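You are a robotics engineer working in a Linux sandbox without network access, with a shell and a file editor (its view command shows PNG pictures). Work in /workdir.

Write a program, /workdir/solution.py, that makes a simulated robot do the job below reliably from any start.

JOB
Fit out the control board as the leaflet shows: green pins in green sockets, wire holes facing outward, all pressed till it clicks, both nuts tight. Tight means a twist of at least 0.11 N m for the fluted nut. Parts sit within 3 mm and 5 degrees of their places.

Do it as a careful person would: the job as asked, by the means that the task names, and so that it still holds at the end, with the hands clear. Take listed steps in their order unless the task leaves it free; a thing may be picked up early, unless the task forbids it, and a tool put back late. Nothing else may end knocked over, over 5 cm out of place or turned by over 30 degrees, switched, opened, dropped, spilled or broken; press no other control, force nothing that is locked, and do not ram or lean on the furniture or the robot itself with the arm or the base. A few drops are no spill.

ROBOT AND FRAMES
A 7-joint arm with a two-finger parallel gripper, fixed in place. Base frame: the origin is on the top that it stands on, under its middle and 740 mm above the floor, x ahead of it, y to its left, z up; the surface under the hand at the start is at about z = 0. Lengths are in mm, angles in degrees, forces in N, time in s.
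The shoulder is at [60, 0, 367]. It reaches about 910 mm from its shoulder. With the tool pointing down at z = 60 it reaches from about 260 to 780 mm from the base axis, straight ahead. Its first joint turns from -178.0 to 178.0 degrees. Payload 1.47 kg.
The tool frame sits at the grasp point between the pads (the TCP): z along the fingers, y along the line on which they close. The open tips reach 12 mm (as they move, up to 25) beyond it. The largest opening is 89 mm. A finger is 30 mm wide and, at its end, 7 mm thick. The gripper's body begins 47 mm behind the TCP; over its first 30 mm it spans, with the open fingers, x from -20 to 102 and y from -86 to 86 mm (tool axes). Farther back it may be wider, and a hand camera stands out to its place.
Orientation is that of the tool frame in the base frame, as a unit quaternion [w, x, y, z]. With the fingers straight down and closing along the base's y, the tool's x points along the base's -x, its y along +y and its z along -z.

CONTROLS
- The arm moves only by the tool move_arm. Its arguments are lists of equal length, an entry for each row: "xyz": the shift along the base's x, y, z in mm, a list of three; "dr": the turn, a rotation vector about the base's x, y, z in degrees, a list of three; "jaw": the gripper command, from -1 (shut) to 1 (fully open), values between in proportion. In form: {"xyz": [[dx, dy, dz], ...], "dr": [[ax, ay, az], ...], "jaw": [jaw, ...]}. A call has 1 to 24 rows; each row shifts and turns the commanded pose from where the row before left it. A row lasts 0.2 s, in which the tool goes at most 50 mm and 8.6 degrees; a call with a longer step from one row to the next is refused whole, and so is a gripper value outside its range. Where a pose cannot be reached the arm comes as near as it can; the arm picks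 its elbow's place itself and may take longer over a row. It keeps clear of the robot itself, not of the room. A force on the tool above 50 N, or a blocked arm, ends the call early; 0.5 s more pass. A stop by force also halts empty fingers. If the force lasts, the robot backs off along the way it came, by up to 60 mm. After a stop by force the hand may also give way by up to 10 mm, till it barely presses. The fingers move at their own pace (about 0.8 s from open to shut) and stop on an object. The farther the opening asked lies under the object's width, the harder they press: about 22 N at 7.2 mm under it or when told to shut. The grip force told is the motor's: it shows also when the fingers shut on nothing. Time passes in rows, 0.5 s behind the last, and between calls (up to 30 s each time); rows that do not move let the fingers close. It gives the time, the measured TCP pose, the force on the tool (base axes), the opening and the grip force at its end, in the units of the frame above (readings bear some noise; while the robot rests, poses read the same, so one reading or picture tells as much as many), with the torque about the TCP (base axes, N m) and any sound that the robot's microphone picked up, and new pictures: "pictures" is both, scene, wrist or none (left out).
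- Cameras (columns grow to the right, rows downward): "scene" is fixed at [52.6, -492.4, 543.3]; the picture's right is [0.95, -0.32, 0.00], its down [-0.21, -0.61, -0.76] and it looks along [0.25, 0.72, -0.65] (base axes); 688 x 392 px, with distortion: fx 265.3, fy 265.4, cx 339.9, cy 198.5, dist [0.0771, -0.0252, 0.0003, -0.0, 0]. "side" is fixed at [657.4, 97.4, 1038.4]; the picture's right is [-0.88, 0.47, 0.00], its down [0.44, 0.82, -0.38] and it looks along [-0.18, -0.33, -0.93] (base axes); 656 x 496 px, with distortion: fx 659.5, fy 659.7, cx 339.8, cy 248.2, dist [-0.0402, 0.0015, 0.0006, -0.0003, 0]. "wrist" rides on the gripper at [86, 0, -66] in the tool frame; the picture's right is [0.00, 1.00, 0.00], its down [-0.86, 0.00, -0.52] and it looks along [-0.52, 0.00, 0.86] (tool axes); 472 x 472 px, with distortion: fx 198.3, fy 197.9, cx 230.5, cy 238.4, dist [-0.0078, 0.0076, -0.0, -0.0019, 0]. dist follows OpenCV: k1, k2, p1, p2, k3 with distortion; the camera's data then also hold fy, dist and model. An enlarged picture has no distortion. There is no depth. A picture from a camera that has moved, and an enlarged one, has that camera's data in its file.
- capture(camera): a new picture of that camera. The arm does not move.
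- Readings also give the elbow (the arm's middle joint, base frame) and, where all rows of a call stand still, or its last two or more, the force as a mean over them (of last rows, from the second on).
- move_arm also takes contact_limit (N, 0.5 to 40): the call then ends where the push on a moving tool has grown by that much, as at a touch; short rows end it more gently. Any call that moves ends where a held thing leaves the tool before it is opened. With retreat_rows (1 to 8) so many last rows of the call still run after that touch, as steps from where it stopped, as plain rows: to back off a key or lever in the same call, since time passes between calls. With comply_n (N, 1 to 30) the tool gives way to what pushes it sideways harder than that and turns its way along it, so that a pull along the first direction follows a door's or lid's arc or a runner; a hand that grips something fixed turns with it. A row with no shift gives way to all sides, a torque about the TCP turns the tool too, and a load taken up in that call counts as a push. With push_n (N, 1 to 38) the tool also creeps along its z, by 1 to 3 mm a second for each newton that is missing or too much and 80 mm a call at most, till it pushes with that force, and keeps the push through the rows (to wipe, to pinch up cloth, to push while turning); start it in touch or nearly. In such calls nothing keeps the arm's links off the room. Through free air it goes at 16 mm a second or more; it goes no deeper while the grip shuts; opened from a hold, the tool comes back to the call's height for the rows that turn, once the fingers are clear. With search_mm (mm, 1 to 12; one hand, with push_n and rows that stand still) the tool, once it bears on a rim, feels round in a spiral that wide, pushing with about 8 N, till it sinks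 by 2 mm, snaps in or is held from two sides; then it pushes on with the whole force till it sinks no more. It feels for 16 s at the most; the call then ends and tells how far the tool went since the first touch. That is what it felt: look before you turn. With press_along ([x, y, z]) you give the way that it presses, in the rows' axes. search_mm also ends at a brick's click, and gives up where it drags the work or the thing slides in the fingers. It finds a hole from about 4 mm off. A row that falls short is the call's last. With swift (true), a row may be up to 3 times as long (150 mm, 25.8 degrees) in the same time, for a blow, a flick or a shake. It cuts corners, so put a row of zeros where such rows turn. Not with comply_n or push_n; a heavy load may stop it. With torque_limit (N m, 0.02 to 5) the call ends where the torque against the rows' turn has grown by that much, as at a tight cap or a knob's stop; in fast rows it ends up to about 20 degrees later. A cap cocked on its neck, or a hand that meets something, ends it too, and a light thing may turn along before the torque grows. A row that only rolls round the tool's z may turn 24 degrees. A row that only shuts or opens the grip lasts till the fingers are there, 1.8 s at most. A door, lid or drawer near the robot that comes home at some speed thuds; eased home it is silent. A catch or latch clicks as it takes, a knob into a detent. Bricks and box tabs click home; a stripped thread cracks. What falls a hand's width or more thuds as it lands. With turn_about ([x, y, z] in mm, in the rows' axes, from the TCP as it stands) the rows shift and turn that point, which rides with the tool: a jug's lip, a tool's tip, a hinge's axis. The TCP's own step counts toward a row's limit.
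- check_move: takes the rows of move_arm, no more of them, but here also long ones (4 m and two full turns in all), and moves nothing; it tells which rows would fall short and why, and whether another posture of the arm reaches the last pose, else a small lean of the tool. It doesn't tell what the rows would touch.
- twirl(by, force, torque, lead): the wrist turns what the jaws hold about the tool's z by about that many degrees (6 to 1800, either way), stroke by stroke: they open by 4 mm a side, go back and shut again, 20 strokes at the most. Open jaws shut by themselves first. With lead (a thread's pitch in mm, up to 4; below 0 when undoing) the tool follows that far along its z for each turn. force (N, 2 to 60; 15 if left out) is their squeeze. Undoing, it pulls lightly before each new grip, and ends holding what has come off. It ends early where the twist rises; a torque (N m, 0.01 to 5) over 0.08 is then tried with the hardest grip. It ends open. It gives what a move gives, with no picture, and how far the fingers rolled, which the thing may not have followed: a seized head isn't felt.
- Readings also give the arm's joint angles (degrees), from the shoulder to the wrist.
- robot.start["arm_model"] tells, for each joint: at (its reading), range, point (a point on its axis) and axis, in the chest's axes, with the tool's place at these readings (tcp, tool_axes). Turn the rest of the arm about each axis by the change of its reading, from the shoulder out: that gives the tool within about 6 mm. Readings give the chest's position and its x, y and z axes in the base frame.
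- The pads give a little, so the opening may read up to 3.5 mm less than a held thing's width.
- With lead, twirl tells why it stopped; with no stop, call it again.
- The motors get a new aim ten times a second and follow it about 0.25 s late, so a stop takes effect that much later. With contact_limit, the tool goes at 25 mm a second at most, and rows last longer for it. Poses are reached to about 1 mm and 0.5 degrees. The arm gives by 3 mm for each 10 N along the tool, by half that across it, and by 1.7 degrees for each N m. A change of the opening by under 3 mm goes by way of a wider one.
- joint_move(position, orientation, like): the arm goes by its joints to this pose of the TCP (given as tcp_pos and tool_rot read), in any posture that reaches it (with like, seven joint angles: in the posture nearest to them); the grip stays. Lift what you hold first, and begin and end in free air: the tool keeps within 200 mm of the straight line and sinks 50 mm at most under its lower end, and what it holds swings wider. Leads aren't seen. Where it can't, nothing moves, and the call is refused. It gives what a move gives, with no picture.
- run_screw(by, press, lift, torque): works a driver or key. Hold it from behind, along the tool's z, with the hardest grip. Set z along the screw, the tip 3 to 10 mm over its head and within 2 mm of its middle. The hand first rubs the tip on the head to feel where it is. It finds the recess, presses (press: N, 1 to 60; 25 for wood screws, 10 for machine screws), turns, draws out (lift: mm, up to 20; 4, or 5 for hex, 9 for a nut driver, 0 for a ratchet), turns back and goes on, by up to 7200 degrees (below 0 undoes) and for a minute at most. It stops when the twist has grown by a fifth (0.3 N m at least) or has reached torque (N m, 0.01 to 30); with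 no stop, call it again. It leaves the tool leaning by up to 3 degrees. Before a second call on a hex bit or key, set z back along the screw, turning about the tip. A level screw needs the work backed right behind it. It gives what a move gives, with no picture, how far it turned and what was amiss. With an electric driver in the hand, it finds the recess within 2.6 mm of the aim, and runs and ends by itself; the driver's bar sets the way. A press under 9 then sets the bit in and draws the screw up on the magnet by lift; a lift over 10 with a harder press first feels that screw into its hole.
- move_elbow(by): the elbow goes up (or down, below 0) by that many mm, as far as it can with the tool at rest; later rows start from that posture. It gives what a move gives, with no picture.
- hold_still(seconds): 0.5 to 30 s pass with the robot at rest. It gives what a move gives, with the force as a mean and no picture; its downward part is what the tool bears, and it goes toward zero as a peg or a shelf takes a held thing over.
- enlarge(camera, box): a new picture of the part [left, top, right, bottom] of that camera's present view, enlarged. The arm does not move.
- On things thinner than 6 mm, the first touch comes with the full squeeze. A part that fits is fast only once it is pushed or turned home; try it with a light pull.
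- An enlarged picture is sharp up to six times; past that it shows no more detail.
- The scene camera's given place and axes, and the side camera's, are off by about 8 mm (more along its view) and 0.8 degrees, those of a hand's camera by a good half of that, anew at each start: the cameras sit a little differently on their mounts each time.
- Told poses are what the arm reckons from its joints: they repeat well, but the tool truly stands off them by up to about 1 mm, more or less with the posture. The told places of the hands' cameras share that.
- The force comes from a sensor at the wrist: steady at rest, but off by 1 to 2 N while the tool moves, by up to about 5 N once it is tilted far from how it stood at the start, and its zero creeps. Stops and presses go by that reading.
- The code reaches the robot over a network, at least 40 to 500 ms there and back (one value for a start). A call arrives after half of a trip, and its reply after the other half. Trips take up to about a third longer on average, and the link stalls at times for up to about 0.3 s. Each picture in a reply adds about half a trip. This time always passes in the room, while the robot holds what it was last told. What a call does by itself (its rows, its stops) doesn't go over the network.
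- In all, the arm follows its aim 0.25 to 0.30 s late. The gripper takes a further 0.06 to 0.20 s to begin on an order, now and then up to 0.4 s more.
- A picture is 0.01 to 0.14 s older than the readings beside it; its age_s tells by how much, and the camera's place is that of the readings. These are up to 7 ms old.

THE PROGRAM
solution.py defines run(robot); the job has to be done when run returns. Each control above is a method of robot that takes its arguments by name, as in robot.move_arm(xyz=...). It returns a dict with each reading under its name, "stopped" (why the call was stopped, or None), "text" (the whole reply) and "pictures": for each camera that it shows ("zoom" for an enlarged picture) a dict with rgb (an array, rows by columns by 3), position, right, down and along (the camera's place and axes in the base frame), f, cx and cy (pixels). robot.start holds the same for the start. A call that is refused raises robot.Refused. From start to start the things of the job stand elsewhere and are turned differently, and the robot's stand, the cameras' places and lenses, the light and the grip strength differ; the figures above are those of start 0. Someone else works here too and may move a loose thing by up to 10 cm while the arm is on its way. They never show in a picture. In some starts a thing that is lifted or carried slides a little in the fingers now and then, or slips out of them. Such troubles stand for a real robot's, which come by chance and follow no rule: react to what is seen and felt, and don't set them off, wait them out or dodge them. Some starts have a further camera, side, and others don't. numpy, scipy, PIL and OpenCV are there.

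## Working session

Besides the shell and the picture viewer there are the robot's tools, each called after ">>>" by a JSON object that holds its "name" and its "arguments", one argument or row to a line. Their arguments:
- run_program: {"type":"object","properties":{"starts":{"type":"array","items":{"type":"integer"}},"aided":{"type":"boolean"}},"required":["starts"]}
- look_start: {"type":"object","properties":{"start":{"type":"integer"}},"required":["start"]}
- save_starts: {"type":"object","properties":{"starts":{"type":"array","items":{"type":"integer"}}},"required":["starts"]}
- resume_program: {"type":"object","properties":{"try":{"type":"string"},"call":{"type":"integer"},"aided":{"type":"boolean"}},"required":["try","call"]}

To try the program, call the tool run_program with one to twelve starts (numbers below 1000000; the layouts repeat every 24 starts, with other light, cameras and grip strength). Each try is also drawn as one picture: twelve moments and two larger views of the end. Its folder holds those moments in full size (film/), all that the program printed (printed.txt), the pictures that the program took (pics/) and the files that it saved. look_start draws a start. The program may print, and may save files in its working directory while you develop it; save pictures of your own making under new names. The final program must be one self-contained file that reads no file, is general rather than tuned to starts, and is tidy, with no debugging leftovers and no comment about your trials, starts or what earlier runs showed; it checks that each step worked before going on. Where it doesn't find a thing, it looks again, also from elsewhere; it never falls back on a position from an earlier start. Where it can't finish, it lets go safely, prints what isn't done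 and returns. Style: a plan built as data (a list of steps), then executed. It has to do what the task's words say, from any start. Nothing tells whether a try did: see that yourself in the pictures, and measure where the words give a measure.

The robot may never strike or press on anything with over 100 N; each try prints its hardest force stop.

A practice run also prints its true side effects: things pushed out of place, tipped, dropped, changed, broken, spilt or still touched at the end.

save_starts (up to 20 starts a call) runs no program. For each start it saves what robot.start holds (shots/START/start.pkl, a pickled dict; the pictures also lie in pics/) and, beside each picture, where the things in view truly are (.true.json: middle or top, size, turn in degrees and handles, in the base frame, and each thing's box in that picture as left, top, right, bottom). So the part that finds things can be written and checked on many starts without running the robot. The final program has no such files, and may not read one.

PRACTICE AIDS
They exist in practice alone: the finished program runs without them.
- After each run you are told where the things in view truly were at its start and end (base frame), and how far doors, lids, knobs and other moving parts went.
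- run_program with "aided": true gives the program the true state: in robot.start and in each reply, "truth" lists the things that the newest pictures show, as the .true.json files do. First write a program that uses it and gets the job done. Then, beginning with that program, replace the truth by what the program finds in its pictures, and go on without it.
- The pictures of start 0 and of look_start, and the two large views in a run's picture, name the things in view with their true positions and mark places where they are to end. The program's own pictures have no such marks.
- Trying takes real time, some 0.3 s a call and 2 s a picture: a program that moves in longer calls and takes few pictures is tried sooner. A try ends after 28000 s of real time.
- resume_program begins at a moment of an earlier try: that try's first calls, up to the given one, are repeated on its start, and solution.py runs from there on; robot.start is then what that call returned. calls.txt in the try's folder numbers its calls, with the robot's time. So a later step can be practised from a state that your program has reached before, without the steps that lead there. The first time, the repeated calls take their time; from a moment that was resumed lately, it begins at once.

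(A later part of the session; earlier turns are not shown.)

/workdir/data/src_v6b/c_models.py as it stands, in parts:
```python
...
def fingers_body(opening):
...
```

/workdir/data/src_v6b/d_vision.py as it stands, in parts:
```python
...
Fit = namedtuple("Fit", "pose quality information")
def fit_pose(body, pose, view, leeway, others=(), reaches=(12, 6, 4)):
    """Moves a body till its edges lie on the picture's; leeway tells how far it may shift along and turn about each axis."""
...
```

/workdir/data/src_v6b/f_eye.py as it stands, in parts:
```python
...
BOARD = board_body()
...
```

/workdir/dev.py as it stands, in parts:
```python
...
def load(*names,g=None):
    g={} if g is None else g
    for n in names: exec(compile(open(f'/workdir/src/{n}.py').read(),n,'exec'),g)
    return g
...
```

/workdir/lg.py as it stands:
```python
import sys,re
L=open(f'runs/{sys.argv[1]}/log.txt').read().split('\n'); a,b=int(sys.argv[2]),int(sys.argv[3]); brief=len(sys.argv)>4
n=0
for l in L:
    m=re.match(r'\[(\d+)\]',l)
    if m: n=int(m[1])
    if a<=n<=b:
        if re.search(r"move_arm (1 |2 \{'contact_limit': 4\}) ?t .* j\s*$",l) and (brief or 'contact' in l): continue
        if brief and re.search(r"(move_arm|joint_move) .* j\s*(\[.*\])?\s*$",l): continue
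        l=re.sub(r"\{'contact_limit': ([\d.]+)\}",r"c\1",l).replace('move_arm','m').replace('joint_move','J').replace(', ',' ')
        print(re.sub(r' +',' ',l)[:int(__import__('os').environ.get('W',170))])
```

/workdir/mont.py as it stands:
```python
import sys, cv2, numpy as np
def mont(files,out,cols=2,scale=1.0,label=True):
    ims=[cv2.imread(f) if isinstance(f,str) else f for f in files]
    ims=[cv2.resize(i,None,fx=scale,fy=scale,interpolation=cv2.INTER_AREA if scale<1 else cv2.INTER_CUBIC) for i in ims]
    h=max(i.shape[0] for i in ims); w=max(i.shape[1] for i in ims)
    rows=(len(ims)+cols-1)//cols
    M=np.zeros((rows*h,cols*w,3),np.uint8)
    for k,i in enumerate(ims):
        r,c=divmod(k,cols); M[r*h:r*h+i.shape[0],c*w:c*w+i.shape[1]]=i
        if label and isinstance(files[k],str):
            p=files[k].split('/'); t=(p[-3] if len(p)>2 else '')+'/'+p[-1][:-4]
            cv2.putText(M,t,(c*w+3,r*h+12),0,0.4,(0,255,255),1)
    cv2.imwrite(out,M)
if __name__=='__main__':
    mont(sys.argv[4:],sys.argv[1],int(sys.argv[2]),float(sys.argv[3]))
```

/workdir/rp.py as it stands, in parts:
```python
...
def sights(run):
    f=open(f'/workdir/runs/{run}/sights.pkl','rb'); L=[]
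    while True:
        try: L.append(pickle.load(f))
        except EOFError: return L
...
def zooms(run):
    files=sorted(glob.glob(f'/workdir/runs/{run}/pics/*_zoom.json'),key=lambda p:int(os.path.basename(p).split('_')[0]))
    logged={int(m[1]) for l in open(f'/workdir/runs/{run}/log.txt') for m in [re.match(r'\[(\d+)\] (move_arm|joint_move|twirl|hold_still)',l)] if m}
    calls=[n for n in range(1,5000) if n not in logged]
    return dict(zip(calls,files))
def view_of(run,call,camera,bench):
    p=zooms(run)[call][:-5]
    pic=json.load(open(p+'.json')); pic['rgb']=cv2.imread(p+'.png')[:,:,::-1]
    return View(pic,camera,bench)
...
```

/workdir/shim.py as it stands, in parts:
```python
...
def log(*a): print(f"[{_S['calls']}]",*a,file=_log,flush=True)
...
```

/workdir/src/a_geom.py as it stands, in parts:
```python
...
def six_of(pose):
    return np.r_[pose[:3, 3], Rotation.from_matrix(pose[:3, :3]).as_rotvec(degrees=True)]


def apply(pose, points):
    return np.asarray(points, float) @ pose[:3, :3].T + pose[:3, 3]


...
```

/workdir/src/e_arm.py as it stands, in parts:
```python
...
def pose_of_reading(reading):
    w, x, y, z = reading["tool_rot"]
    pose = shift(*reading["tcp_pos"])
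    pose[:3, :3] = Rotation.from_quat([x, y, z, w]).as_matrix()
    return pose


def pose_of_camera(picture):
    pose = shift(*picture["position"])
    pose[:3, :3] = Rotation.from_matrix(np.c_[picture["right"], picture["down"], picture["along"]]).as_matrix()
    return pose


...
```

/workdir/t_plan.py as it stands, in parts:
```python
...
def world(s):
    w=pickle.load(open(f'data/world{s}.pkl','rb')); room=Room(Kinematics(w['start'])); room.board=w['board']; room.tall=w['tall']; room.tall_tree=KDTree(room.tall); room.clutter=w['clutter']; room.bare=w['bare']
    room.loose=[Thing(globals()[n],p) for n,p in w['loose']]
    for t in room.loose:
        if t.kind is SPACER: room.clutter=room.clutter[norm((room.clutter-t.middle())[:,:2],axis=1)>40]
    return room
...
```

View /workdir/m.png

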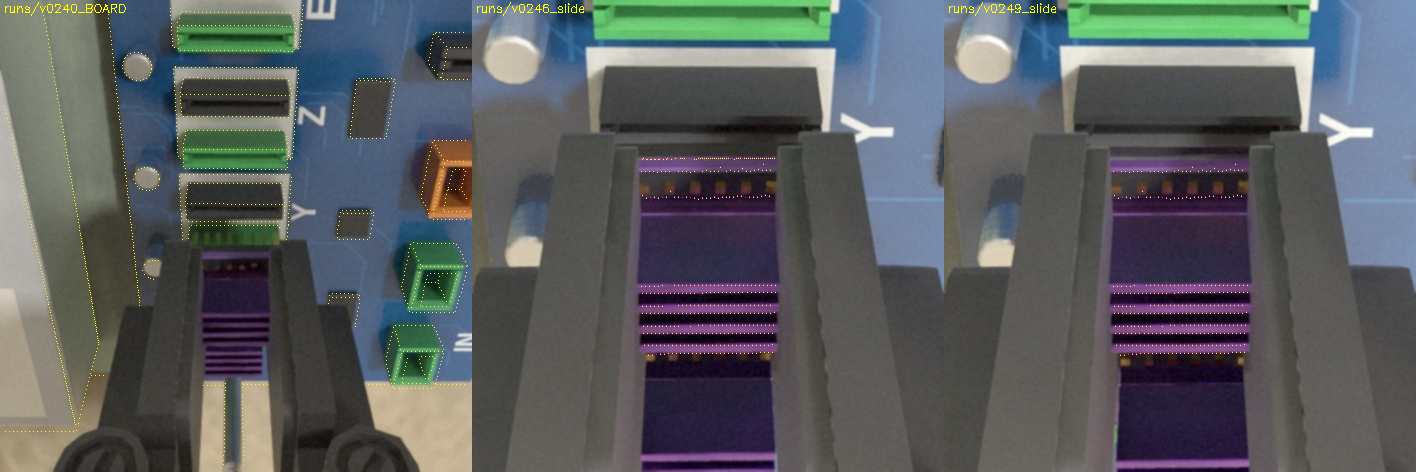

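```bash
cd /workdir && cat > tmp/a.py <<'E'
import sys; sys.path.insert(0,'/workdir')
from rp import *
res=pickle.load(open('/workdir/data/rel2.pkl','rb'))
for run in sorted({r[0] for r in res}):
    S=sights(run); w=pickle.load(open(f'runs/{run}/world.pkl','rb'))
    F=[s for s in S if s['name']=='FINGERS']; s=F[-1]; m=fingers_body(18).middle
    d=apply(inv(s['prior'])@s['pose'],m)-m
    a=np.array([r[4] for r in res if r[0]==run and 33<r[4][0]<50 and not r[3]])
    print(run.ljust(12),'err',six_of(w['error']),'bz %.2f'%w['board'][2,3],'fing',d,'| n',len(a),'d_u %.1f d_v %.1f d_z %.1f'%tuple(a[:,1:4].mean(0)),'rel %.1f'%a[:,4].mean(),'freez %.1f'%a[:,14].mean(), 'nviews',sum(x['who']=='add' and x['name']=='BOARD' for x in S))
E
python3 tmp/a.py
```

```text
021_start5   err [ 1.99  1.03  6.84 -0.12 -0.13 -0.75] bz 1.15 fing [ 2.02 -0.5  -2.21] | n 13 d_u -0.6 d_v 0.8 d_z -0.4 rel -0.3 freez 0.5 nviews 8
021_start6   err [ 2.32 -2.46  2.16 -0.08  0.14  0.12] bz 0.06 fing [-0.04 -0.37 -0.75] | n 11 d_u -0.0 d_v 0.0 d_z -0.4 rel -0.0 freez -0.2 nviews 8
021_start7   err [-0.27 -3.62 -3.48 -0.15  0.29 -0.26] bz 0.00 fing [-0.8   0.87 -0.02] | n 10 d_u 1.0 d_v -0.0 d_z -0.3 rel -0.2 freez -0.3 nviews 8
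021_start8   err [-0.02  4.44  1.02  0.11 -0.02 -0.  ] bz 0.04 fing [0.34 1.67 0.68] | n 6 d_u -0.1 d_v -1.0 d_z -0.2 rel -0.0 freez -0.4 nviews 8
022_start10  err [ 3.42  2.09  8.52  0.32 -0.27  0.23] bz 0.65 fing [-0.45  1.71  0.79] | n 10 d_u -1.0 d_v -0.9 d_z -0.4 rel -0.1 freez 0.3 nviews 8
022_start11  err [-3.67  8.7  -8.15 -0.61 -0.13 -0.33] bz 0.54 fing [ 0.89 -1.25 -0.62] | n 9 d_u -0.1 d_v -0.1 d_z -0.5 rel 0.2 freez -0.1 nviews 8
022_start8   err [ 0.06  4.48  1.54  0.13 -0.05  0.09] bz -0.44 fing [ 1.24  1.33 -0.05] | n 7 d_u 0.4 d_v -0.7 d_z -0.2 rel 0.5 freez -0.9 nviews 8
022_start9   err [ 0.61  3.25  4.08 -0.28 -0.05 -0.02] bz 0.20 fing [ 1.83 -0.95 -0.62] | n 9 d_u 0.1 d_v -0.6 d_z -0.4 rel -0.1 freez -0.2 nviews 8
028_start0   err [1.23 2.28 9.09 0.04 0.29 0.1 ] bz 0.08 fing [-0.09  0.53 -1.75] | n 10 d_u -0.2 d_v 0.7 d_z -0.4 rel -0.2 freez -0.1 nviews 8
028_start1   err [ 0.03 -3.46 -7.46 -0.04  0.55  0.02] bz -0.33 fing [-1.11 -0.07  0.98] | n 9 d_u 0.9 d_v -0.1 d_z -0.2 rel 0.3 freez -0.5 nviews 8
028_start2   err [-0.59 -2.89  3.29 -0.27  0.22 -0.35] bz 0.38 fing [ 2.09 -0.51 -0.81] | n 10 d_u -0.4 d_v 1.2 d_z -0.2 rel -0.0 freez -0.1 nviews 8
028_start3   err [ 0.49 -2.57  7.78  0.28  0.09 -0.29] bz 0.07 fing [ 0.05 -0.66 -0.97] | n 10 d_u 0.3 d_v 0.3 d_z -0.7 rel 0.0 freez -0.3 nviews 8
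029_start26  err [ 2.15 -3.27  2.11 -0.4   0.24  0.04] bz 0.14 fing [ 0.65 -0.7  -1.17] | n 7 d_u -0.4 d_v -0.0 d_z -0.4 rel 0.0 freez -0.1 nviews 8
029_start28  err [-1.52 -1.38 -5.53 -0.18  0.55 -0.81] bz 0.38 fing [ 0.48 -1.68 -0.87] | n 13 d_u -0.8 d_v 0.3 d_z -0.5 rel 0.3 freez -0.2 nviews 8
029_start30  err [ 0.8  -1.18  5.96 -0.15  0.24  0.05] bz 0.07 fing [ 1.17  0.98 -1.59] | n 10 d_u 0.3 d_v -0.3 d_z -0.3 rel 0.5 freez -0.4 nviews 8
029_start32  err [-1.48 -0.5   3.35  0.44  0.88 -0.17] bz -1.44 fing [ 0.88 -1.48 -0.19] | n 9 d_u 2.3 d_v 0.3 d_z -0.3 rel 0.9 freez -1.7 nviews 8
```

```bash
cd /workdir && grep -E "FINGERS" runs/029_start28/log.txt runs/021_start5/log.txt runs/028_start2/log.txt; W=150 python3 lg.py 029_start28 103 114; python3 mont.py m.png 3 1 runs/029_start28/v0*FINGERS.jpg runs/029_start32/v0*FINGERS.jpg
```

```text
runs/029_start28/log.txt:[117]   sight FINGERS d [0.21 0.66 0.15] [ 0.06  0.04 -0.17] q 0.53 a 0.63
runs/029_start28/log.txt:[119]   sight FINGERS d [0.56 1.4  0.72] [-0.09  0.08  0.09] q 0.67 a 0.57
runs/029_start28/log.txt:[121]   sight FINGERS d [0.6  1.57 1.  ] [-0.13  0.15  0.2 ] q 0.76 a 0.69
runs/021_start5/log.txt:[91]   sight FINGERS d [ 0.88  0.19 -0.44] [ 0.1   0.02 -0.18] q 0.49 a 0.76
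runs/021_start5/log.txt:[93]   sight FINGERS d [0.98 0.29 0.72] [ 0.05  0.05 -0.01] q 0.61 a 0.72
runs/021_start5/log.txt:[95]   sight FINGERS d [1.02 0.19 2.85] [-0.02  0.03  0.06] q 0.71 a 0.77
runs/028_start2/log.txt:[109]   sight FINGERS d [ 0.27  1.17 -0.15] [-0.01  0.07  0.02] q 0.48 a 0.72
runs/028_start2/log.txt:[111]   sight FINGERS d [0.01 1.85 0.46] [-0.07 -0.01  0.26] q 0.60 a 0.71
runs/028_start2/log.txt:[113]   sight FINGERS d [-0.15  1.63  1.61] [-0.11 -0.1   0.31] q 0.73 a 0.71
[103] m 1 t 104.5 [509.3 -282.4 206.3] F [-0.3 -0.4 0.0] w 88.8 0.1 j 
[104] sight BOARD d [-0.32 0.17 0.08] [-0.03 -0.07 -0.05] q 0.72 a 0.71
[105] J t 106.8 [472.2 -311.0 206.3] F [-0.1 -0.8 0.3] w 88.8 0.0 j [-36 17 -2 116 1 47 36] 
[106] m 1 t 107.7 [472.4 -310.9 206.2] F [-0.2 -0.5 0.2] w 88.8 0.0 j 
[107] sight BOARD d [-0.31 -0.11 -0.04] [0.1 0.1 0.02] q 0.70 a 0.62
[108] J t 110.1 [425.6 -308.7 205.9] F [-0.2 -0.2 0.1] w 88.8 0.0 j [-39 11 -1 125 0 44 73] 
[109] m 1 t 111.0 [426.0 -308.9 206.1] F [-0.2 -0.3 0.2] w 88.8 0.0 j 
[110] sight BOARD d [ 0.09 -0.1 0.04] [-0.1 0.09 0.03] q 0.77 a 0.81
[111] J t 113.6 [391.2 -277.2 206.6] F [-0.4 -0.3 0.6] w 88.8 0.1 j [-36 3 -4 135 1 42 113] 
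[112] m 1 t 114.5 [391.3 -277.0 206.1] F [-0.4 -0.6 0.5] w 88.8 0.1 j 
[113] sight BOARD d [-0.04 -0.07 -0.02] [-0.12 0.04 0.03] q 0.79 a 0.83
[114] J t 118.5 [486.0 -144.0 345.3] F [-0.3 -0.1 0.4] w 88.8 0.0 j [-17 -20 -2 144 0 32 0] 
```

View /workdir/m.png

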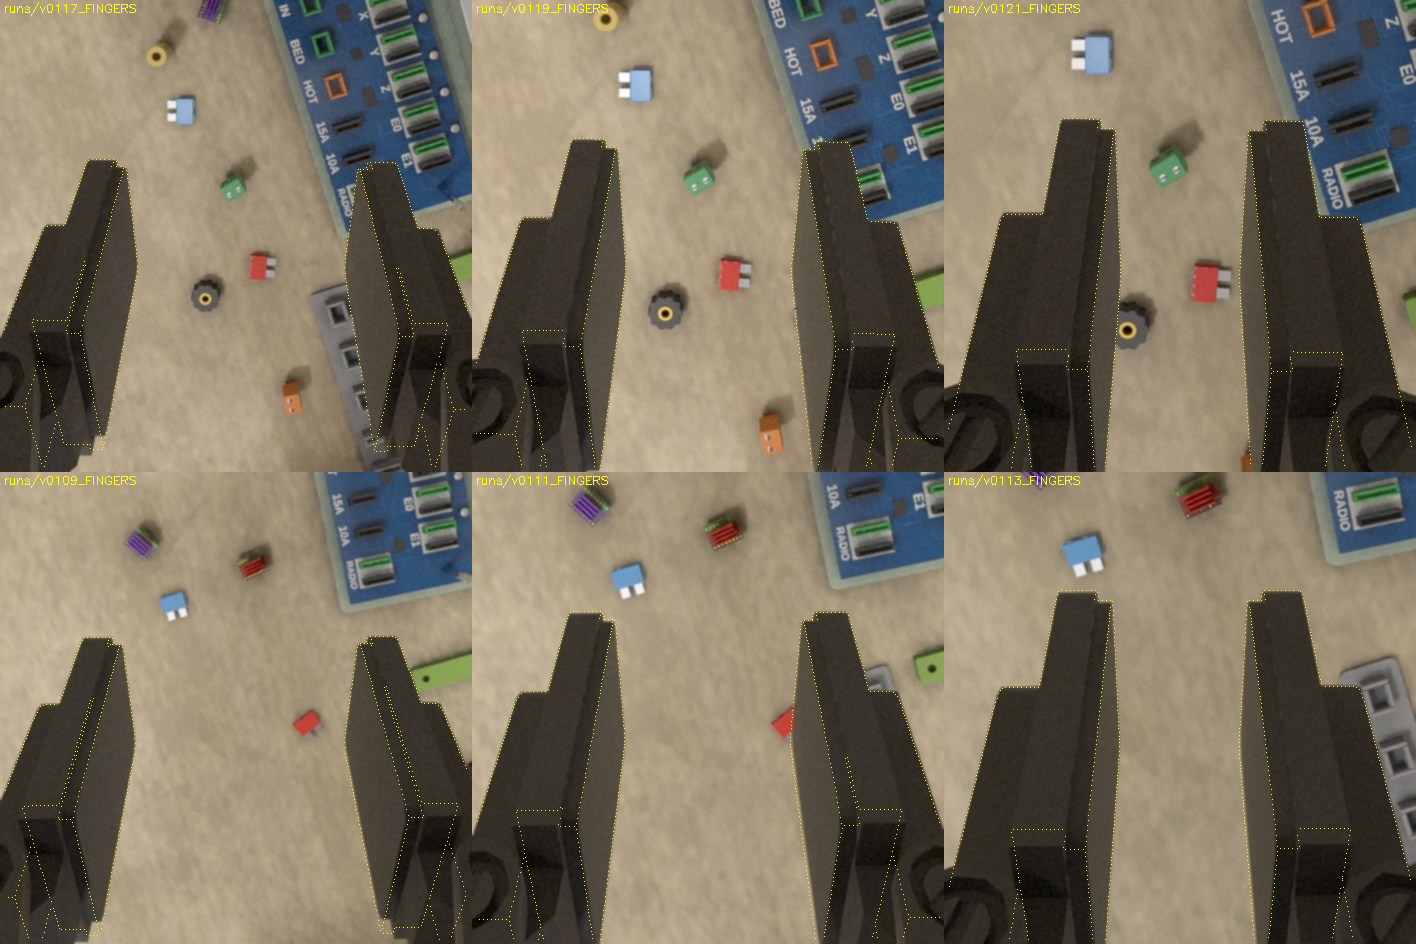

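```bash
cd /workdir && cat > t_cal2.py <<'E'
from rp import *
import sys
from multiprocessing import Pool
def one(run):
    S=[s for s in sights(run) if s['who']=='add']; out=[]
    ops={int(m[1]):float(m[2]) for l in open(f'runs/{run}/log.txt') for m in [re.match(r'\[(\d+)\] move_arm.*\] w ([\d.]+) ',l)] if m}
    for s in S:
        view=view_of(run,s['call'],s['camera'],s['bench'])
        pic=json.load(open(zooms(run)[s['call']])); told=pose_of_camera(pic)
        op=ops[s['call']-1]
        body=BOARD if s['name']=='BOARD' else fingers_body(op)
        fit=fit_pose(body,s['pose'],view,s['leeway'],reaches=(4,3))
        out.append(dict(name=s['name'],told=told,used=s['camera'],fit=tuple(fit),opening=op,prior=s['prior'],call=s['call']))
    w=pickle.load(open(f'runs/{run}/world.pkl','rb'))
    lens=json.load(open(sorted(glob.glob(f'runs/{run}/pics/000*wrist.json'))[0])) if glob.glob(f'runs/{run}/pics/000*wrist.json') else None
    return run,(out,w['start'],lens,w['error'],w['board'])
if __name__=='__main__':
    runs=sorted({r[0] for r in pickle.load(open('data/rel2.pkl','rb'))})
    pickle.dump(dict(Pool(2).map(one,runs)),open('data/cal2.pkl','wb'))
E
export OMP_NUM_THREADS=1 OPENBLAS_NUM_THREADS=1; time python3 t_cal2.py; ls runs/029_start28/pics | head -4
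cat > tmp/a.py <<'E'
import sys; sys.path.insert(0,'/workdir')
from rp import *
C=pickle.load(open('data/cal2.pkl','rb'))
for run in ['029_start28','029_start32','021_start5','028_start2']:
    out,start,lens,err,board=C[run]; print(run,six_of(err))
    for o in out:
        fit=Fit(*o['fit']); body=BOARD if o['name']=='BOARD' else fingers_body(o['opening'])
        cam=o['told']@err; seen=cam@inv(o['used'])@fit.pose; known=board if o['name']=='BOARD' else o['prior']
        m=body.middle; d=apply(seen,m)-apply(known,m)
        sp=np.sqrt(np.diag(inv(fit.information+1e-6*np.eye(6))))
        print('  ',o['name'],o['opening'],'res cam',d@cam[:3,:3],six_of(seen@inv(known))[3:]@cam[:3,:3],'sd',sp,'err used',six_of(inv(o['told'])@o['used']),'q %.2f'%fit.quality)
E
python3 tmp/a.py
```

```text
000_scene.json
000_scene.png
000_side.json
000_side.png
029_start28 [-1.52 -1.38 -5.53 -0.18  0.55 -0.81]
   BOARD 88.8 res cam [-0.25 -0.02 -0.05] [0.01 0.15 0.03] sd [0.05 0.05 0.17 0.17 0.12 0.04] err used [-0. -0.  0.  0.  0. -0.] q 0.79
   BOARD 88.8 res cam [-0.18  0.1  -0.08] [0.14 0.07 0.03] sd [0.1  0.04 0.16 0.09 0.09 0.04] err used [-0.02  0.17 -5.3  -0.26  0.13  0.01] q 0.80
   BOARD 88.8 res cam [-0.13  0.03  0.06] [-0.03  0.11  0.07] sd [0.07 0.1  0.18 0.11 0.11 0.05] err used [ 0.91 -1.88 -5.51 -0.25  0.17 -0.54] q 0.80
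   BOARD 88.8 res cam [-0.27  0.33  0.37] [0.04 0.02 0.03] sd [0.05 0.1  0.16 0.1  0.09 0.05] err used [ 0.48 -1.3  -5.57 -0.15  0.21 -0.5 ] q 0.78
   BOARD 88.8 res cam [-0.22  0.28  0.06] [ 0.08 -0.03  0.02] sd [0.11 0.06 0.2  0.11 0.1  0.06] err used [ 0.46 -1.52 -5.54 -0.18  0.25 -0.43] q 0.72
   BOARD 88.8 res cam [0.   0.04 0.04] [-0.11  0.07  0.02] sd [0.06 0.08 0.18 0.09 0.09 0.04] err used [ 0.3  -1.64 -5.7  -0.21  0.26 -0.42] q 0.70
   BOARD 88.8 res cam [-0.35  0.01 -0.01] [0.06 0.12 0.03] sd [0.05 0.09 0.19 0.09 0.08 0.04] err used [ 0.3  -1.44 -5.71 -0.18  0.25 -0.47] q 0.77
   BOARD 88.8 res cam [-0.38  0.01  0.03] [ 0.09  0.05 -0.02] sd [0.09 0.05 0.18 0.1  0.09 0.04] err used [ 0.25 -1.63 -5.69 -0.22  0.26 -0.5 ] q 0.79
   FINGERS 44.7 res cam [-1.68  0.3   0.02] [-0.04  0.15 -0.03] sd [0.09 0.05 0.16 0.2  0.39 0.16] err used [ 0.21 -1.71 -5.67 -0.23  0.27 -0.48] q 0.53
   FINGERS 29.6 res cam [-1.66  0.13 -0.46] [-0.07  0.14 -0.03] sd [0.08 0.04 0.17 0.16 0.33 0.12] err used [-1.45 -1.6  -5.83 -0.23  0.56 -0.9 ] q 0.67
   FINGERS 17.6 res cam [-1.71  0.08 -0.89] [-0.15  0.19 -0.17] sd [0.06 0.03 0.15 0.12 0.25 0.11] err used [-1.57 -1.49 -5.7  -0.21  0.57 -0.88] q 0.75
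029_start32 [-1.48 -0.5   3.35  0.44  0.88 -0.17]
   BOARD 88.9 res cam [ 0.01 -0.05 -0.02] [-0.03  0.15  0.05] sd [0.06 0.05 0.17 0.17 0.12 0.04] err used [ 0.  0.  0.  0. -0.  0.] q 0.78
   BOARD 88.9 res cam [-0.13  0.15  0.05] [0.15 0.08 0.05] sd [0.1  0.05 0.17 0.1  0.1  0.04] err used [-0.17  0.04  1.51  0.48  0.55  0.05] q 0.79
   BOARD 88.9 res cam [-0.01  0.09  0.41] [-0.01  0.03  0.05] sd [0.07 0.11 0.18 0.1  0.11 0.05] err used [-0.75  0.19  1.59  0.43  0.57  0.06] q 0.76
   BOARD 88.9 res cam [-0.37  0.16  0.76] [ 0.12 -0.06 -0.01] sd [0.05 0.11 0.17 0.1  0.09 0.05] err used [-0.35  0.18  1.66  0.45  0.61  0.13] q 0.76
   BOARD 88.9 res cam [-0.12  0.08 -0.14] [ 0.08 -0.03 -0.01] sd [0.1  0.05 0.17 0.11 0.1  0.06] err used [-0.16 -0.23  1.81  0.38  0.64  0.13] q 0.71
   BOARD 88.9 res cam [-0.2   0.25 -0.09] [-0.08  0.05  0.03] sd [0.06 0.09 0.18 0.1  0.1  0.05] err used [-0.01 -0.3   2.07  0.37  0.64  0.17] q 0.68
   BOARD 88.9 res cam [-0.3   0.46  0.03] [0.07 0.12 0.01] sd [0.05 0.09 0.19 0.1  0.08 0.04] err used [ 0.05 -0.22  2.05  0.4   0.63  0.13] q 0.74
   BOARD 88.9 res cam [-0.22 -0.03  0.07] [ 0.08  0.04 -0.02] sd [0.1  0.05 0.2  0.1  0.1  0.05] err used [-0.02 -0.41  2.01  0.37  0.63  0.11] q 0.77
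   FINGERS 45.2 res cam [-1.49 -0.17  0.65] [ 0.    0.13 -0.18] sd [0.08 0.05 0.15 0.21 0.44 0.16] err used [-0.03 -0.38  2.05  0.36  0.64  0.13] q 0.53
   FINGERS 29.9 res cam [-1.53 -0.42  0.14] [-0.04  0.05 -0.05] sd [0.07 0.04 0.15 0.15 0.32 0.12] err used [-1.35 -0.75  3.01  0.38  0.87 -0.2 ] q 0.61
   FINGERS 17.9 res cam [-1.49 -0.63 -0.44] [ 0.01  0.07 -0.2 ] sd [0.07 0.03 0.14 0.13 0.3  0.11] err used [-1.51 -0.62  3.16  0.41  0.89 -0.22] q 0.75
021_start5 [ 1.99  1.03  6.84 -0.12 -0.13 -0.75]
   BOARD 88.9 res cam [-0.1   0.03  0.04] [-0.09 -0.    0.01] sd [0.05 0.05 0.16 0.16 0.12 0.03] err used [ 0.  0.  0.  0.  0. -0.] q 0.79
   BOARD 88.9 res cam [-0.17 -0.08 -0.26] [0.04 0.06 0.04] sd [0.1  0.04 0.16 0.09 0.09 0.04] err used [ 0.07 -0.2   7.7   0.01 -0.29 -0.03] q 0.81
   BOARD 88.9 res cam [-0.3  -0.52  0.03] [-0.1   0.06  0.04] sd [0.06 0.08 0.16 0.1  0.1  0.05] err used [ 3.16  1.11  7.93 -0.03 -0.26 -0.69] q 0.80
   BOARD 88.9 res cam [0.06 0.01 0.34] [-0.11 -0.03  0.02] sd [0.05 0.1  0.15 0.09 0.09 0.05] err used [ 2.69  1.61  7.82  0.   -0.24 -0.64] q 0.79
   BOARD 88.9 res cam [-0.02  0.09 -0.28] [ 0.04 -0.08  0.  ] sd [0.1  0.06 0.18 0.11 0.1  0.06] err used [ 2.65  1.22  7.65 -0.02 -0.22 -0.58] q 0.73
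   BOARD 88.9 res cam [ 0.08 -0.03 -0.44] [-0.13 -0.02 -0.03] sd [0.05 0.08 0.17 0.09 0.09 0.04] err used [ 2.51  1.12  7.59 -0.04 -0.21 -0.57] q 0.71
   BOARD 88.9 res cam [ 0.14 -0.22 -0.1 ] [-0.01  0.05  0.01] sd [0.05 0.08 0.18 0.09 0.08 0.04] err used [ 2.52  1.22  7.67 -0.03 -0.23 -0.61] q 0.77
   BOARD 88.9 res cam [ 0.01 -0.15 -0.06] [ 0.02 -0.   -0.06] sd [0.09 0.05 0.18 0.1  0.09 0.04] err used [ 2.41  1.1   7.69 -0.06 -0.21 -0.65] q 0.79
   FINGERS 45.1 res cam [-0.65 -0.7  -0.47] [-0.12 -0.08  0.14] sd [0.09 0.05 0.13 0.24 0.45 0.17] err used [ 2.38  0.96  7.67 -0.08 -0.2  -0.64] q 0.48
   FINGERS 30.1 res cam [-0.6  -0.94 -0.69] [-0.12 -0.02  0.04] sd [0.09 0.05 0.15 0.21 0.44 0.14] err used [ 2.07  1.12  6.67 -0.13 -0.14 -0.75] q 0.61
   FINGERS 17.8 res cam [-0.51 -0.66 -2.79] [-0.02  0.07 -0.09] sd [0.06 0.03 0.16 0.16 0.37 0.13] err used [ 2.02  1.09  6.64 -0.13 -0.14 -0.75] q 0.70
028_start2 [-0.59 -2.89  3.29 -0.27  0.22 -0.35]
   BOARD 88.8 res cam [-0.2  -0.32 -0.12] [-0.08 -0.    0.03] sd [0.05 0.05 0.17 0.12 0.16 0.04] err used [ 0.  0.  0. -0.  0. -0.] q 0.79
   BOARD 88.8 res cam [-0.07 -0.03  0.06] [0.09 0.12 0.03] sd [0.05 0.09 0.15 0.09 0.08 0.04] err used [-0.02 -0.27  3.59 -0.21  0.08  0.01] q 0.78
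   BOARD 88.8 res cam [-0.59 -0.2   0.21] [-0.1   0.07  0.06] sd [0.1  0.06 0.18 0.11 0.1  0.05] err used [ 0.92 -2.75  3.27 -0.27  0.04 -0.4 ] q 0.80
   BOARD 88.8 res cam [-0.22  0.03  0.5 ] [-0.07 -0.01  0.03] sd [0.1  0.05 0.15 0.09 0.09 0.05] err used [ 0.55 -2.02  3.31 -0.19  0.09 -0.35] q 0.79
   BOARD 88.8 res cam [-0.04 -0.   -0.03] [0.07 0.01 0.02] sd [0.06 0.12 0.2  0.1  0.12 0.06] err used [ 0.34 -2.3   3.06 -0.2   0.11 -0.29] q 0.74
   BOARD 88.8 res cam [-0.   -0.08 -0.13] [-0.13  0.01 -0.  ] sd [0.08 0.06 0.17 0.09 0.09 0.04] err used [ 0.25 -2.47  3.02 -0.24  0.12 -0.25] q 0.70
   BOARD 88.8 res cam [-0.14 -0.08 -0.35] [0.   0.06 0.02] sd [0.09 0.05 0.2  0.09 0.09 0.04] err used [ 0.25 -2.31  3.   -0.21  0.11 -0.27] q 0.73
   BOARD 88.8 res cam [ 0.08  0.17 -0.07] [ 0.03  0.03 -0.04] sd [0.06 0.08 0.17 0.1  0.1  0.05] err used [ 0.2  -2.46  3.04 -0.24  0.11 -0.28] q 0.78
   FINGERS 45.2 res cam [-0.45 -1.53  0.31] [-0.06  0.02 -0.14] sd [0.04 0.1  0.13 0.49 0.23 0.2 ] err used [ 0.12 -2.58  3.02 -0.25  0.11 -0.26] q 0.48
   FINGERS 30.0 res cam [-0.44 -1.92 -0.22] [-0.1   0.03 -0.28] sd [0.04 0.1  0.14 0.42 0.17 0.14] err used [-0.63 -2.82  2.84 -0.29  0.24 -0.44] q 0.61
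   FINGERS 18.0 res cam [-0.51 -1.48 -1.65] [-0.14  0.18 -0.36] sd [0.03 0.06 0.14 0.35 0.12 0.12] err used [-0.61 -2.78  3.09 -0.27  0.23 -0.39] q 0.74
real	0m8.636s
user	0m15.415s
sys	0m0.478s
```

```bash
cd /workdir && cat > tmp/a.py <<'E'
import sys; sys.path.insert(0,'/workdir')
from rp import *
C=pickle.load(open('data/cal2.pkl','rb'))
for run in C:
    out,start,lens,err,board=C[run]
    mount=inv(pose_of_reading(start))@pose_of_camera(lens)
    print(run,mount[:3,3],start['tool_rot'],[six_of(inv(o['prior'])@o['told']@inv(mount))[[0,1,2,3,4,5]].round(2).tolist() for o in out[-3:-1]])
print({k:v for k,v in lens.items()})
print(json.load(open(zooms(run)[out[-1]['call']])))
E
python3 tmp/a.py
```

```text
021_start5 [ 85.8    0.16 -66.4 ] [0.0, 0.002, 1.0, 0.0] [[1.23, -0.62, -0.31, 0.03, -0.05, 0.07], [1.22, -0.63, -0.32, 0.03, -0.05, 0.07]]
021_start6 [ 87.1    0.27 -67.  ] [0.0, -0.001, 1.0, 0.0] [[-0.95, -0.26, -0.0, -0.0, 0.03, -0.03], [-0.89, -0.39, 0.03, -0.0, 0.03, -0.03]]
021_start7 [ 86.73  -0.53 -66.63] [-0.001, 0.0, 1.0, -0.001] [[-0.56, 1.41, -0.17, 0.04, -0.23, 0.01], [-0.55, 0.96, -0.61, 0.05, -0.23, -0.01]]
021_start8 [ 86.6  -1.2 -67.1] [0.0, 0.0, 1.0, 0.0] [[0.4, 1.77, 0.47, 0.2, 0.01, 0.06], [0.31, 1.8, 0.42, 0.21, 0.01, 0.06]]
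022_start10 [ 87.2  -0.8 -67.1] [0.0, 0.0, 1.0, 0.0] [[-0.18, 1.83, 0.51, 0.06, 0.18, 0.12], [-0.22, 1.84, 0.6, 0.06, 0.18, 0.11]]
022_start11 [ 89.17   0.65 -65.18] [0.001, -0.001, 1.0, -0.001] [[0.33, -1.34, 0.07, -0.01, -0.06, 0.02], [0.33, -1.34, 0.07, -0.01, -0.06, 0.02]]
022_start8 [ 86.6  -1.2 -67.1] [0.0, 0.0, 1.0, 0.0] [[0.67, 1.72, 0.56, 0.23, 0.05, 0.07], [0.45, 1.43, 0.93, 0.25, 0.09, 0.06]]
022_start9 [ 86.1   0.4 -66.7] [0.0, 0.0, 1.0, 0.0] [[1.23, -1.11, 0.39, 0.0, 0.23, 0.0], [1.3, -1.0, 0.32, -0.02, 0.23, 0.1]]
028_start0 [ 87.1   0.1 -66.7] [0.0, 0.0, 1.0, 0.0] [[-1.08, 0.55, -0.41, -0.19, 0.03, -0.01], [-1.12, 0.55, -0.32, -0.19, 0.03, -0.01]]
028_start1 [ 86.9   0.  -67. ] [0.0, 0.0, 1.0, 0.0] [[-0.66, -0.04, 0.19, 0.04, 0.19, 0.0], [-0.71, -0.04, 0.27, 0.04, 0.19, 0.0]]
028_start2 [ 85.8   0.8 -67.2] [0.0, 0.0, 1.0, 0.0] [[1.62, -0.51, 0.67, 0.13, -0.05, -0.11], [1.57, -0.52, 0.76, 0.13, -0.05, -0.11]]
028_start3 [ 86.9   0.5 -66.5] [0.0, 0.0, 1.0, 0.0] [[-0.81, -0.85, -0.16, -0.12, 0.08, 0.06], [-0.74, -0.77, -0.24, -0.11, 0.08, 0.07]]
029_start26 [ 86.9   0.3 -66.9] [0.0, 0.0, 1.0, 0.0] [[-0.45, -0.64, 0.34, -0.11, -0.2, 0.01], [-0.47, -0.73, 0.33, -0.11, -0.2, 0.01]]
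029_start28 [ 86.4    0.97 -66.7 ] [0.0, 0.0, 1.0, -0.001] [[-0.05, -1.77, -0.39, 0.03, -0.11, 0.07], [-0.05, -1.77, -0.38, 0.03, -0.11, 0.08]]
029_start30 [ 86.5   -0.39 -66.7 ] [0.0, -0.001, 1.0, 0.001] [[0.09, 1.01, 0.03, -0.05, -0.14, 0.02], [0.05, 1.02, 0.12, -0.06, -0.14, 0.02]]
029_start32 [ 86.5    0.59 -67.  ] [0.0, 0.002, 1.0, 0.001] [[-0.01, -1.56, 0.5, 0.09, -0.06, 0.01], [-0.02, -1.56, 0.5, 0.09, -0.06, 0.01]]
{'position': [287.6, -219.7, 346.5], 'right': [0.0033, 1.0, 0.0028], 'down': [0.8563, -0.0043, 0.5165], 'along': [0.5165, 0.0006, -0.8563], 'f': 198.3, 'cx': 230.5, 'cy': 238.4, 'fy': 197.9, 'dist': [-0.0078, 0.0076, -0.0, -0.0019, 0], 'model': 'radial', 'age_s': 0.034}
{'position': [536.5, -153.3, 441.5], 'right': [-0.3091, -0.9511, -0.0002], 'down': [-0.9454, 0.3072, 0.1086], 'along': [-0.1032, 0.0338, -0.9941], 'f': 834.6, 'cx': 242.5, 'cy': 1.7, 'age_s': 0.033}
```

```bash
cd /workdir && cat > tmp/a.py <<'E'
import sys; sys.path.insert(0,'/workdir')
from rp import *
C=pickle.load(open('data/cal2.pkl','rb'))
run=sys.argv[1]
out,start,lens,err,board=C[run]
mount=inv(pose_of_reading(start))@pose_of_camera(lens)
pos={}; J={}; j=''
for l in open(f'runs/{run}/log.txt'):
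    m=re.match(r'\[(\d+)\] (move_arm|joint_move).* t \S+ (\[.*?\]) F.* j (\[.*?\])?',l)
    if m: pos[int(m[1])]=np.array(eval(m[3])); j=m[4] or j; J[int(m[1])]=j
last=None
for n,f in zooms(run).items():
    if n-1 in pos and n<int(sys.argv[2]):
        T=pose_of_camera(json.load(open(f)))@inv(mount); d=T[:3,3]-pos[n-1]
        if last is None or norm(d-last)>0.6: print(n,pos[n-1],'world',d.round(1),'tool',(d@T[:3,:3]).round(1),J[n-1])
        last=d
E
python3 tmp/a.py 029_start28 700
```

```text
4 [ 142.1 -442.4  345.2] world [0.9 1.  0.3] tool [-0.6 -1.1 -0.6] [-77 -20  -2 144  -2  32   1]
20 [509.7 -16.2 345.2] world [-0.1  2.   0.3] tool [ 0.1 -2.  -0.3] [ -3 -25   1 160   0   0   0]
26 [ 418.9 -271.4  345.3] world [0.6 1.6 0.4] tool [-0.1 -1.7 -0.7] [-36 -24  -2 160  -4  -1   2]
32 [ 198.  -428.   345.2] world [0.9 0.9 0.6] tool [-0.  -1.2 -0.8] [-72 -25   0 160   0   0   0]
38 [  82.9 -449.6  345.6] world [0.9 0.7 0.1] tool [-0.5 -0.9 -0.4] [-88 -20   0 143   0  32   0]
44 [ 270.2 -397.5  345.2] world [0.9 1.4 0.3] tool [-0.6 -1.5 -0.6] [-61 -20  -1 144  -1  31   0]
74 [ 403.  -138.6  344.8] world [0.7 1.5 0.2] tool [ 0.1 -1.6 -0.2] [-21 -20  -1 134   0  66   0]
77 [417.  -96.3 345.7] world [0.1 1.7 0.2] tool [-0.4 -1.6 -0.2] [-15 -20   0 134   0  66   0]
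92 [ 437.  -234.3  216.9] world [0.6 1.7 0.3] tool [-0.3 -1.7 -0.4] [-32  -5   0 154  -4   6   5]
95 [ 520.9 -242.4  206.1] world [-0.2  1.8  0.2] tool [-0.2 -1.8 -0.2] [-28  18   0 115   0  48 -29]
101 [ 455.7 -177.1  206.6] world [-1.5  0.8  0.3] tool [ 0.7 -1.6 -0.3] [ -28    3    4  135    0   42 -110]
104 [ 509.3 -282.4  206.3] world [0.5 1.8 0.4] tool [-0.6 -1.8 -0.4] [-30  20  -2 112   1  48   1]
107 [ 472.4 -310.9  206.2] world [0.6 1.2 0.3] tool [-0.9 -0.9 -0.3] [-36  17  -2 116   1  47  36]
110 [ 426.  -308.9  206.1] world [1.  0.6 0.1] tool [-1.  -0.6 -0.1] [-39  11  -1 125   0  44  73]
113 [ 391.3 -277.   206.1] world [0.4 0.2 0.1] tool [-0.4 -0.  -0.1] [-36   3  -4 135   1  42 113]
117 [ 486.8 -143.4  344.9] world [0.4 1.7 0.3] tool [-0.1 -1.8 -0.4] [-17 -20  -2 144   0  32   0]
125 [ 110.7 -447.2  344.7] world [1.  0.8 0.2] tool [-0.6 -1.  -0.5] [-82 -20  -2 144  -1  31   1]
182 [491.5 127.8 345.2] world [-0.5  1.6  0.4] tool [ 0.1 -1.7 -0.4] [ 16 -20   0 144   0  32   0]
195 [ 411.  -118.4  345.1] world [0.2 1.9 0.1] tool [-0.4 -1.8 -0.1] [-18 -20  -1 134   0  66   0]
201 [ 133.2 -362.3  345.5] world [0.9 1.  0.5] tool [-0.8 -1.1 -0.5] [-76 -20  -2 134  -1  66   0]
205 [ 541.4 -137.7  126.5] world [-1.   1.7  0.7] tool [ 0.8 -1.8 -0.6] [-16  24   0 122   0  34 -69]
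218 [ 504.8 -252.   144.9] world [-0.2 -0.2 -0.1] tool [ 0.2 -0.2  0.1] [-27  23  -2 119   2  38 149]
235 [ 452.8 -367.8  126.2] world [-1.3  0.5  0.3] tool [ 1.  -0.9 -0.3] [ -46   30    2  113   -2   38 -158]
248 [ 478.8 -271.5  143.9] world [0.9 1.  0.1] tool [-1.  -0.9 -0.1] [-31  22  -2 122   2  37  55]
257 [ 479.8 -269.3   60.1] world [0.6 0.6 0.5] tool [-0.6 -0.6 -0.5] [-31  22  -2 122   2  37  55]
284 [ 619.6 -254.4  126.4] world [-1.1  1.2  0.3] tool [ 1.  -1.3 -0.3] [ -24   42    0   91    0   47 -105]
297 [ 450.8 -252.6  144.9] world [-0.1  0.   0. ] tool [ 0.1  0.  -0. ] [-29  17  -4 130   2  34 145]
313 [ 688.8 -180.   126.4] world [0.8 1.4 0.5] tool [-1.2 -1.1 -0.5] [-15  50  -1  77   0  53  62]
325 [ 424.4 -253.3  144.9] world [ 0.  -0.3  0.1] tool [-0.  -0.3 -0. ] [-36  14   1 134   0  32 145]
328 [ 424.6 -253.1   67.3] world [ 0.3 -0.2  1. ] tool [-0.3 -0.2 -1. ] [-36  14   1 134   0  32 145]
335 [ 424.6 -252.4  144.8] world [ 0.2 -0.7  0.2] tool [-0.2 -0.7 -0.2] [-36  14   1 134   0  32 145]
340 [ 624.9 -362.7  126.3] world [-1.   1.5  0.4] tool [ 0.7 -1.7 -0.4] [-33  54   0  70  -1  56 -88]
352 [ 397.7 -253.5  144.4] world [0.8 1.2 0.3] tool [-1.2 -0.8 -0.3] [-35  10  -2 139   1  31  52]
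381 [ 525.  -202.   137.6] world [-1.1  0.9  0.1] tool [ 0.9 -1.1 -0.1] [ -25   24    1  120   -1   36 -113]
399 [ 524.5 -200.4  154.2] world [-0.3  1.6  0.6] tool [-0.3 -1.6 -0.6] [-23  21   0 120   0  38 -24]
411 [ 417.2 -110.2  120.3] world [-1.2  0.8  0.3] tool [ 1.1 -1.  -0.3] [ -19    7    2  149   -1   23 -120]
423 [ 493.9 -200.4  138.1] world [-0.1 -0.1  0.1] tool [ 0.1 -0.1 -0.1] [-22  19  -3 127   2  34 153]
440 [ 495.6 -201.6  154.1] world [-0.2  1.9  0.4] tool [-0.2 -1.9 -0.4] [-26  18   2 126  -1  36 -24]
452 [ 271.5 -104.8  117.5] world [-0.3 -0.5  0.5] tool [ 0.4 -0.5 -0.4] [-14  -6 -10 164 -10  36 170]
463 [ 442.4 -199.5  134.5] world [-0.1  1.8  0.4] tool [-0.  -1.8 -0.5] [-51  11  23 148  18   9 -46]
495 [477.8 -94.3 115.9] world [1.2 0.5 0. ] tool [-0.8 -1.  -0. ] [-12  16  -1 138   1  27  95]
509 [ 525.1 -200.2  155.4] world [-0.1 -0.2  0.2] tool [ 0.1 -0.2 -0.2] [-21  21  -2 120   1  38 155]
521 [ 445.3 -201.7  108.4] world [0.3 1.9 0.5] tool [ 0.6 -1.9 -0. ] [ -19   22  -22  151  135   59 -167]
544 [ 388.7 -202.5  130.7] world [0.2 0.1 0.4] tool [-0.4  0.1 -0.3] [-114   34   82  159   55  -17   82]
566 [ 435.6 -203.   151.9] world [-0.1  2.2  0.3] tool [-0.1 -2.2 -0.3] [-29  10   0 138   0  33 -29]
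577 [ 475.4 -258.9  256. ] world [0.4 1.7 0.1] tool [-0.6 -1.7 -0.2] [-28   0  -4 134   0  30   0]
595 [ 359.1 -254.5  106.6] world [0.8 1.4 0.6] tool [-0.2 -1.5 -0.7] [-39  11  -1 157  -1  -3   1]
599 [ 434.9 -195.3  106.4] world [0.2 1.7 0.4] tool [-0.5 -1.6 -0.5] [-27  15  -1 151  -3   0   3]
603 [ 457.8 -202.9  135.4] world [-0.2  0.   0.2] tool [ 0.2  0.  -0.2] [-26  15  -1 134   1  31 152]
627 [480.9 -22.4 239.9] world [0.2 1.8 0.6] tool [ 0.2 -1.8 -0.6] [ -4 -10   1 149   0  26   0]
635 [450.4 -20.2 115.4] world [-0.1 -0.2  0.4] tool [ 0.1 -0.2 -0.4] [ -35   13   30  145  -15   24 -169]
659 [ 445.2 -202.4  108.4] world [0.3 2.1 0.4] tool [ 0.5 -2.1  0. ] [ -20   22  -21  151  134   59 -167]
684 [ 388.2 -202.5  129.8] world [ 0.4 -0.1  0.2] tool [-0.4 -0.1  0. ] [-114   34   82  159   53  -18   83]
```

```bash
cd /workdir && cat > tmp/a.py <<'E'
import sys; sys.path.insert(0,'/workdir')
from rp import *
C=pickle.load(open('data/cal2.pkl','rb'))
for run in C:
    out,start,lens,err,board=C[run]
    mount=inv(pose_of_reading(start))@pose_of_camera(lens)
    pos={}
    for l in open(f'runs/{run}/log.txt'):
        m=re.match(r'\[(\d+)\] move_arm 1  t \S+ (\[.*?\]) F (\[.*?\])',l)
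        if m and norm(eval(m[3]))<1.5: pos[int(m[1])]=np.array(eval(m[2]))
    A=[];b=[];P=[]
    for n,f in zooms(run).items():
        if n-1 in pos:
            T=pose_of_camera(json.load(open(f)))@inv(mount); d=T[:3,3]-pos[n-1]
            A.append(np.c_[np.eye(3),T[:3,:3]]); b.append(d); P.append(T[:3,3])
    A=np.array(A); b=np.array(b); P=np.array(P)
    x=np.linalg.lstsq(A.reshape(-1,6),b.ravel(),rcond=None)[0]; r=b-A@x
    # linear in position
    Q=(P-P.mean(0))/300; A2=np.concatenate([A]+[np.eye(3)[None]*Q[:,k,None,None] for k in range(3)],2)
    x2=np.linalg.lstsq(A2.reshape(-1,15),b.ravel(),rcond=None)[0]; r2=b-A2@x2
    print(run.ljust(12),len(b),'raw',np.sqrt((b**2).mean(0)),'w',x[:3],'m',x[3:],'res',r.std(0),'lin',r2.std(0),'start',np.array(start['tcp_pos']).round(),'mount-m',mount[:3,3]+x[3:])
E
python3 tmp/a.py
```

```text
021_start5   102 raw [0.94 0.43 0.55] w [0.7  0.15 0.55] m [ 0.63 -0.22  0.14] res [0.16 0.17 0.18] lin [0.15 0.17 0.18] start [430.  56. 312.] mount-m [ 86.43  -0.07 -66.26]
021_start6   91 raw [0.87 0.59 0.28] w [-0.81  0.36  0.74] m [-0.6  -0.23  0.88] res [0.15 0.16 0.16] lin [0.15 0.15 0.15] start [ 103. -452.  282.] mount-m [ 86.5    0.04 -66.12]
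021_start7   118 raw [0.74 0.73 0.3 ] w [-0.5  -0.53  0.37] m [-0.46  0.46  0.12] res [0.16 0.16 0.19] lin [0.16 0.16 0.18] start [ 440. -133.  304.] mount-m [ 86.28  -0.08 -66.51]
021_start8   159 raw [0.6  1.5  0.27] w [ 0.07 -0.87  0.67] m [-0.12  0.96  0.9 ] res [0.15 0.16 0.15] lin [0.15 0.16 0.14] start [ 331. -404.  339.] mount-m [ 86.48  -0.24 -66.2 ]
022_start10  126 raw [0.75 1.15 0.42] w [-0.21 -0.91  0.6 ] m [-0.62  0.79  0.93] res [0.14 0.15 0.18] lin [0.14 0.15 0.17] start [ 185. -424.  320.] mount-m [ 86.58  -0.01 -66.17]
022_start11  126 raw [0.58 0.93 0.17] w [0.1  0.78 0.59] m [ 0.11 -0.7   0.62] res [0.15 0.16 0.15] lin [0.14 0.15 0.15] start [ 353. -232.  273.] mount-m [ 89.27  -0.06 -64.56]
022_start8   173 raw [0.73 1.24 0.32] w [ 0.08 -0.88  0.74] m [-0.13  0.96  1.02] res [0.17 0.17 0.17] lin [0.17 0.16 0.17] start [ 331. -404.  339.] mount-m [ 86.47  -0.24 -66.08]
022_start9   121 raw [0.8  0.67 0.18] w [0.58 0.56 0.62] m [ 0.48 -0.36  0.67] res [0.16 0.16 0.18] lin [0.15 0.15 0.17] start [ 415. -205.  349.] mount-m [ 86.58   0.04 -66.03]
028_start0   109 raw [0.94 0.39 0.21] w [-0.71 -0.02  0.58] m [-0.64  0.1   0.58] res [0.16 0.15 0.15] lin [0.16 0.15 0.15] start [441. 141. 346.] mount-m [ 86.46   0.2  -66.12]
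028_start1   114 raw [0.45 0.47 0.42] w [-0.46  0.46  0.52] m [-0.34  0.01  0.88] res [0.15 0.15 0.21] lin [0.14 0.15 0.19] start [ 366. -270.  268.] mount-m [ 86.56   0.01 -66.12]
028_start2   231 raw [0.91 1.11 0.37] w [0.46 0.71 0.65] m [ 0.6  -0.81  0.94] res [0.16 0.17 0.14] lin [0.16 0.16 0.14] start [220. 294. 265.] mount-m [ 86.4   -0.01 -66.26]
028_start3   153 raw [0.56 0.78 0.23] w [-0.4   0.55  0.51] m [-0.45 -0.5   0.32] res [0.16 0.15 0.17] lin [0.16 0.15 0.17] start [ 196. -377.  342.] mount-m [ 86.45   0.   -66.18]
029_start26  233 raw [0.71 0.48 0.3 ] w [-0.57  0.15  0.41] m [-0.54 -0.19  0.57] res [0.14 0.15 0.18] lin [0.14 0.15 0.17] start [-56. 421. 262.] mount-m [ 86.36   0.11 -66.33]
029_start28  222 raw [0.54 1.28 0.32] w [-0.09  0.86  0.6 ] m [-0.06 -1.04  0.35] res [0.15 0.15 0.17] lin [0.15 0.15 0.16] start [ 161. -404.  352.] mount-m [ 86.34  -0.07 -66.36]
029_start30  122 raw [0.37 0.62 0.15] w [-0.21 -0.52  0.48] m [-0.12  0.47  0.49] res [0.14 0.16 0.16] lin [0.14 0.16 0.15] start [ 451. -106.  280.] mount-m [ 86.38   0.08 -66.21]
029_start32  137 raw [0.54 0.97 0.24] w [0.08 0.79 0.55] m [-0.11 -0.76  0.74] res [0.15 0.15 0.17] lin [0.14 0.15 0.17] start [ 374. -220.  280.] mount-m [ 86.39  -0.17 -66.26]
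```

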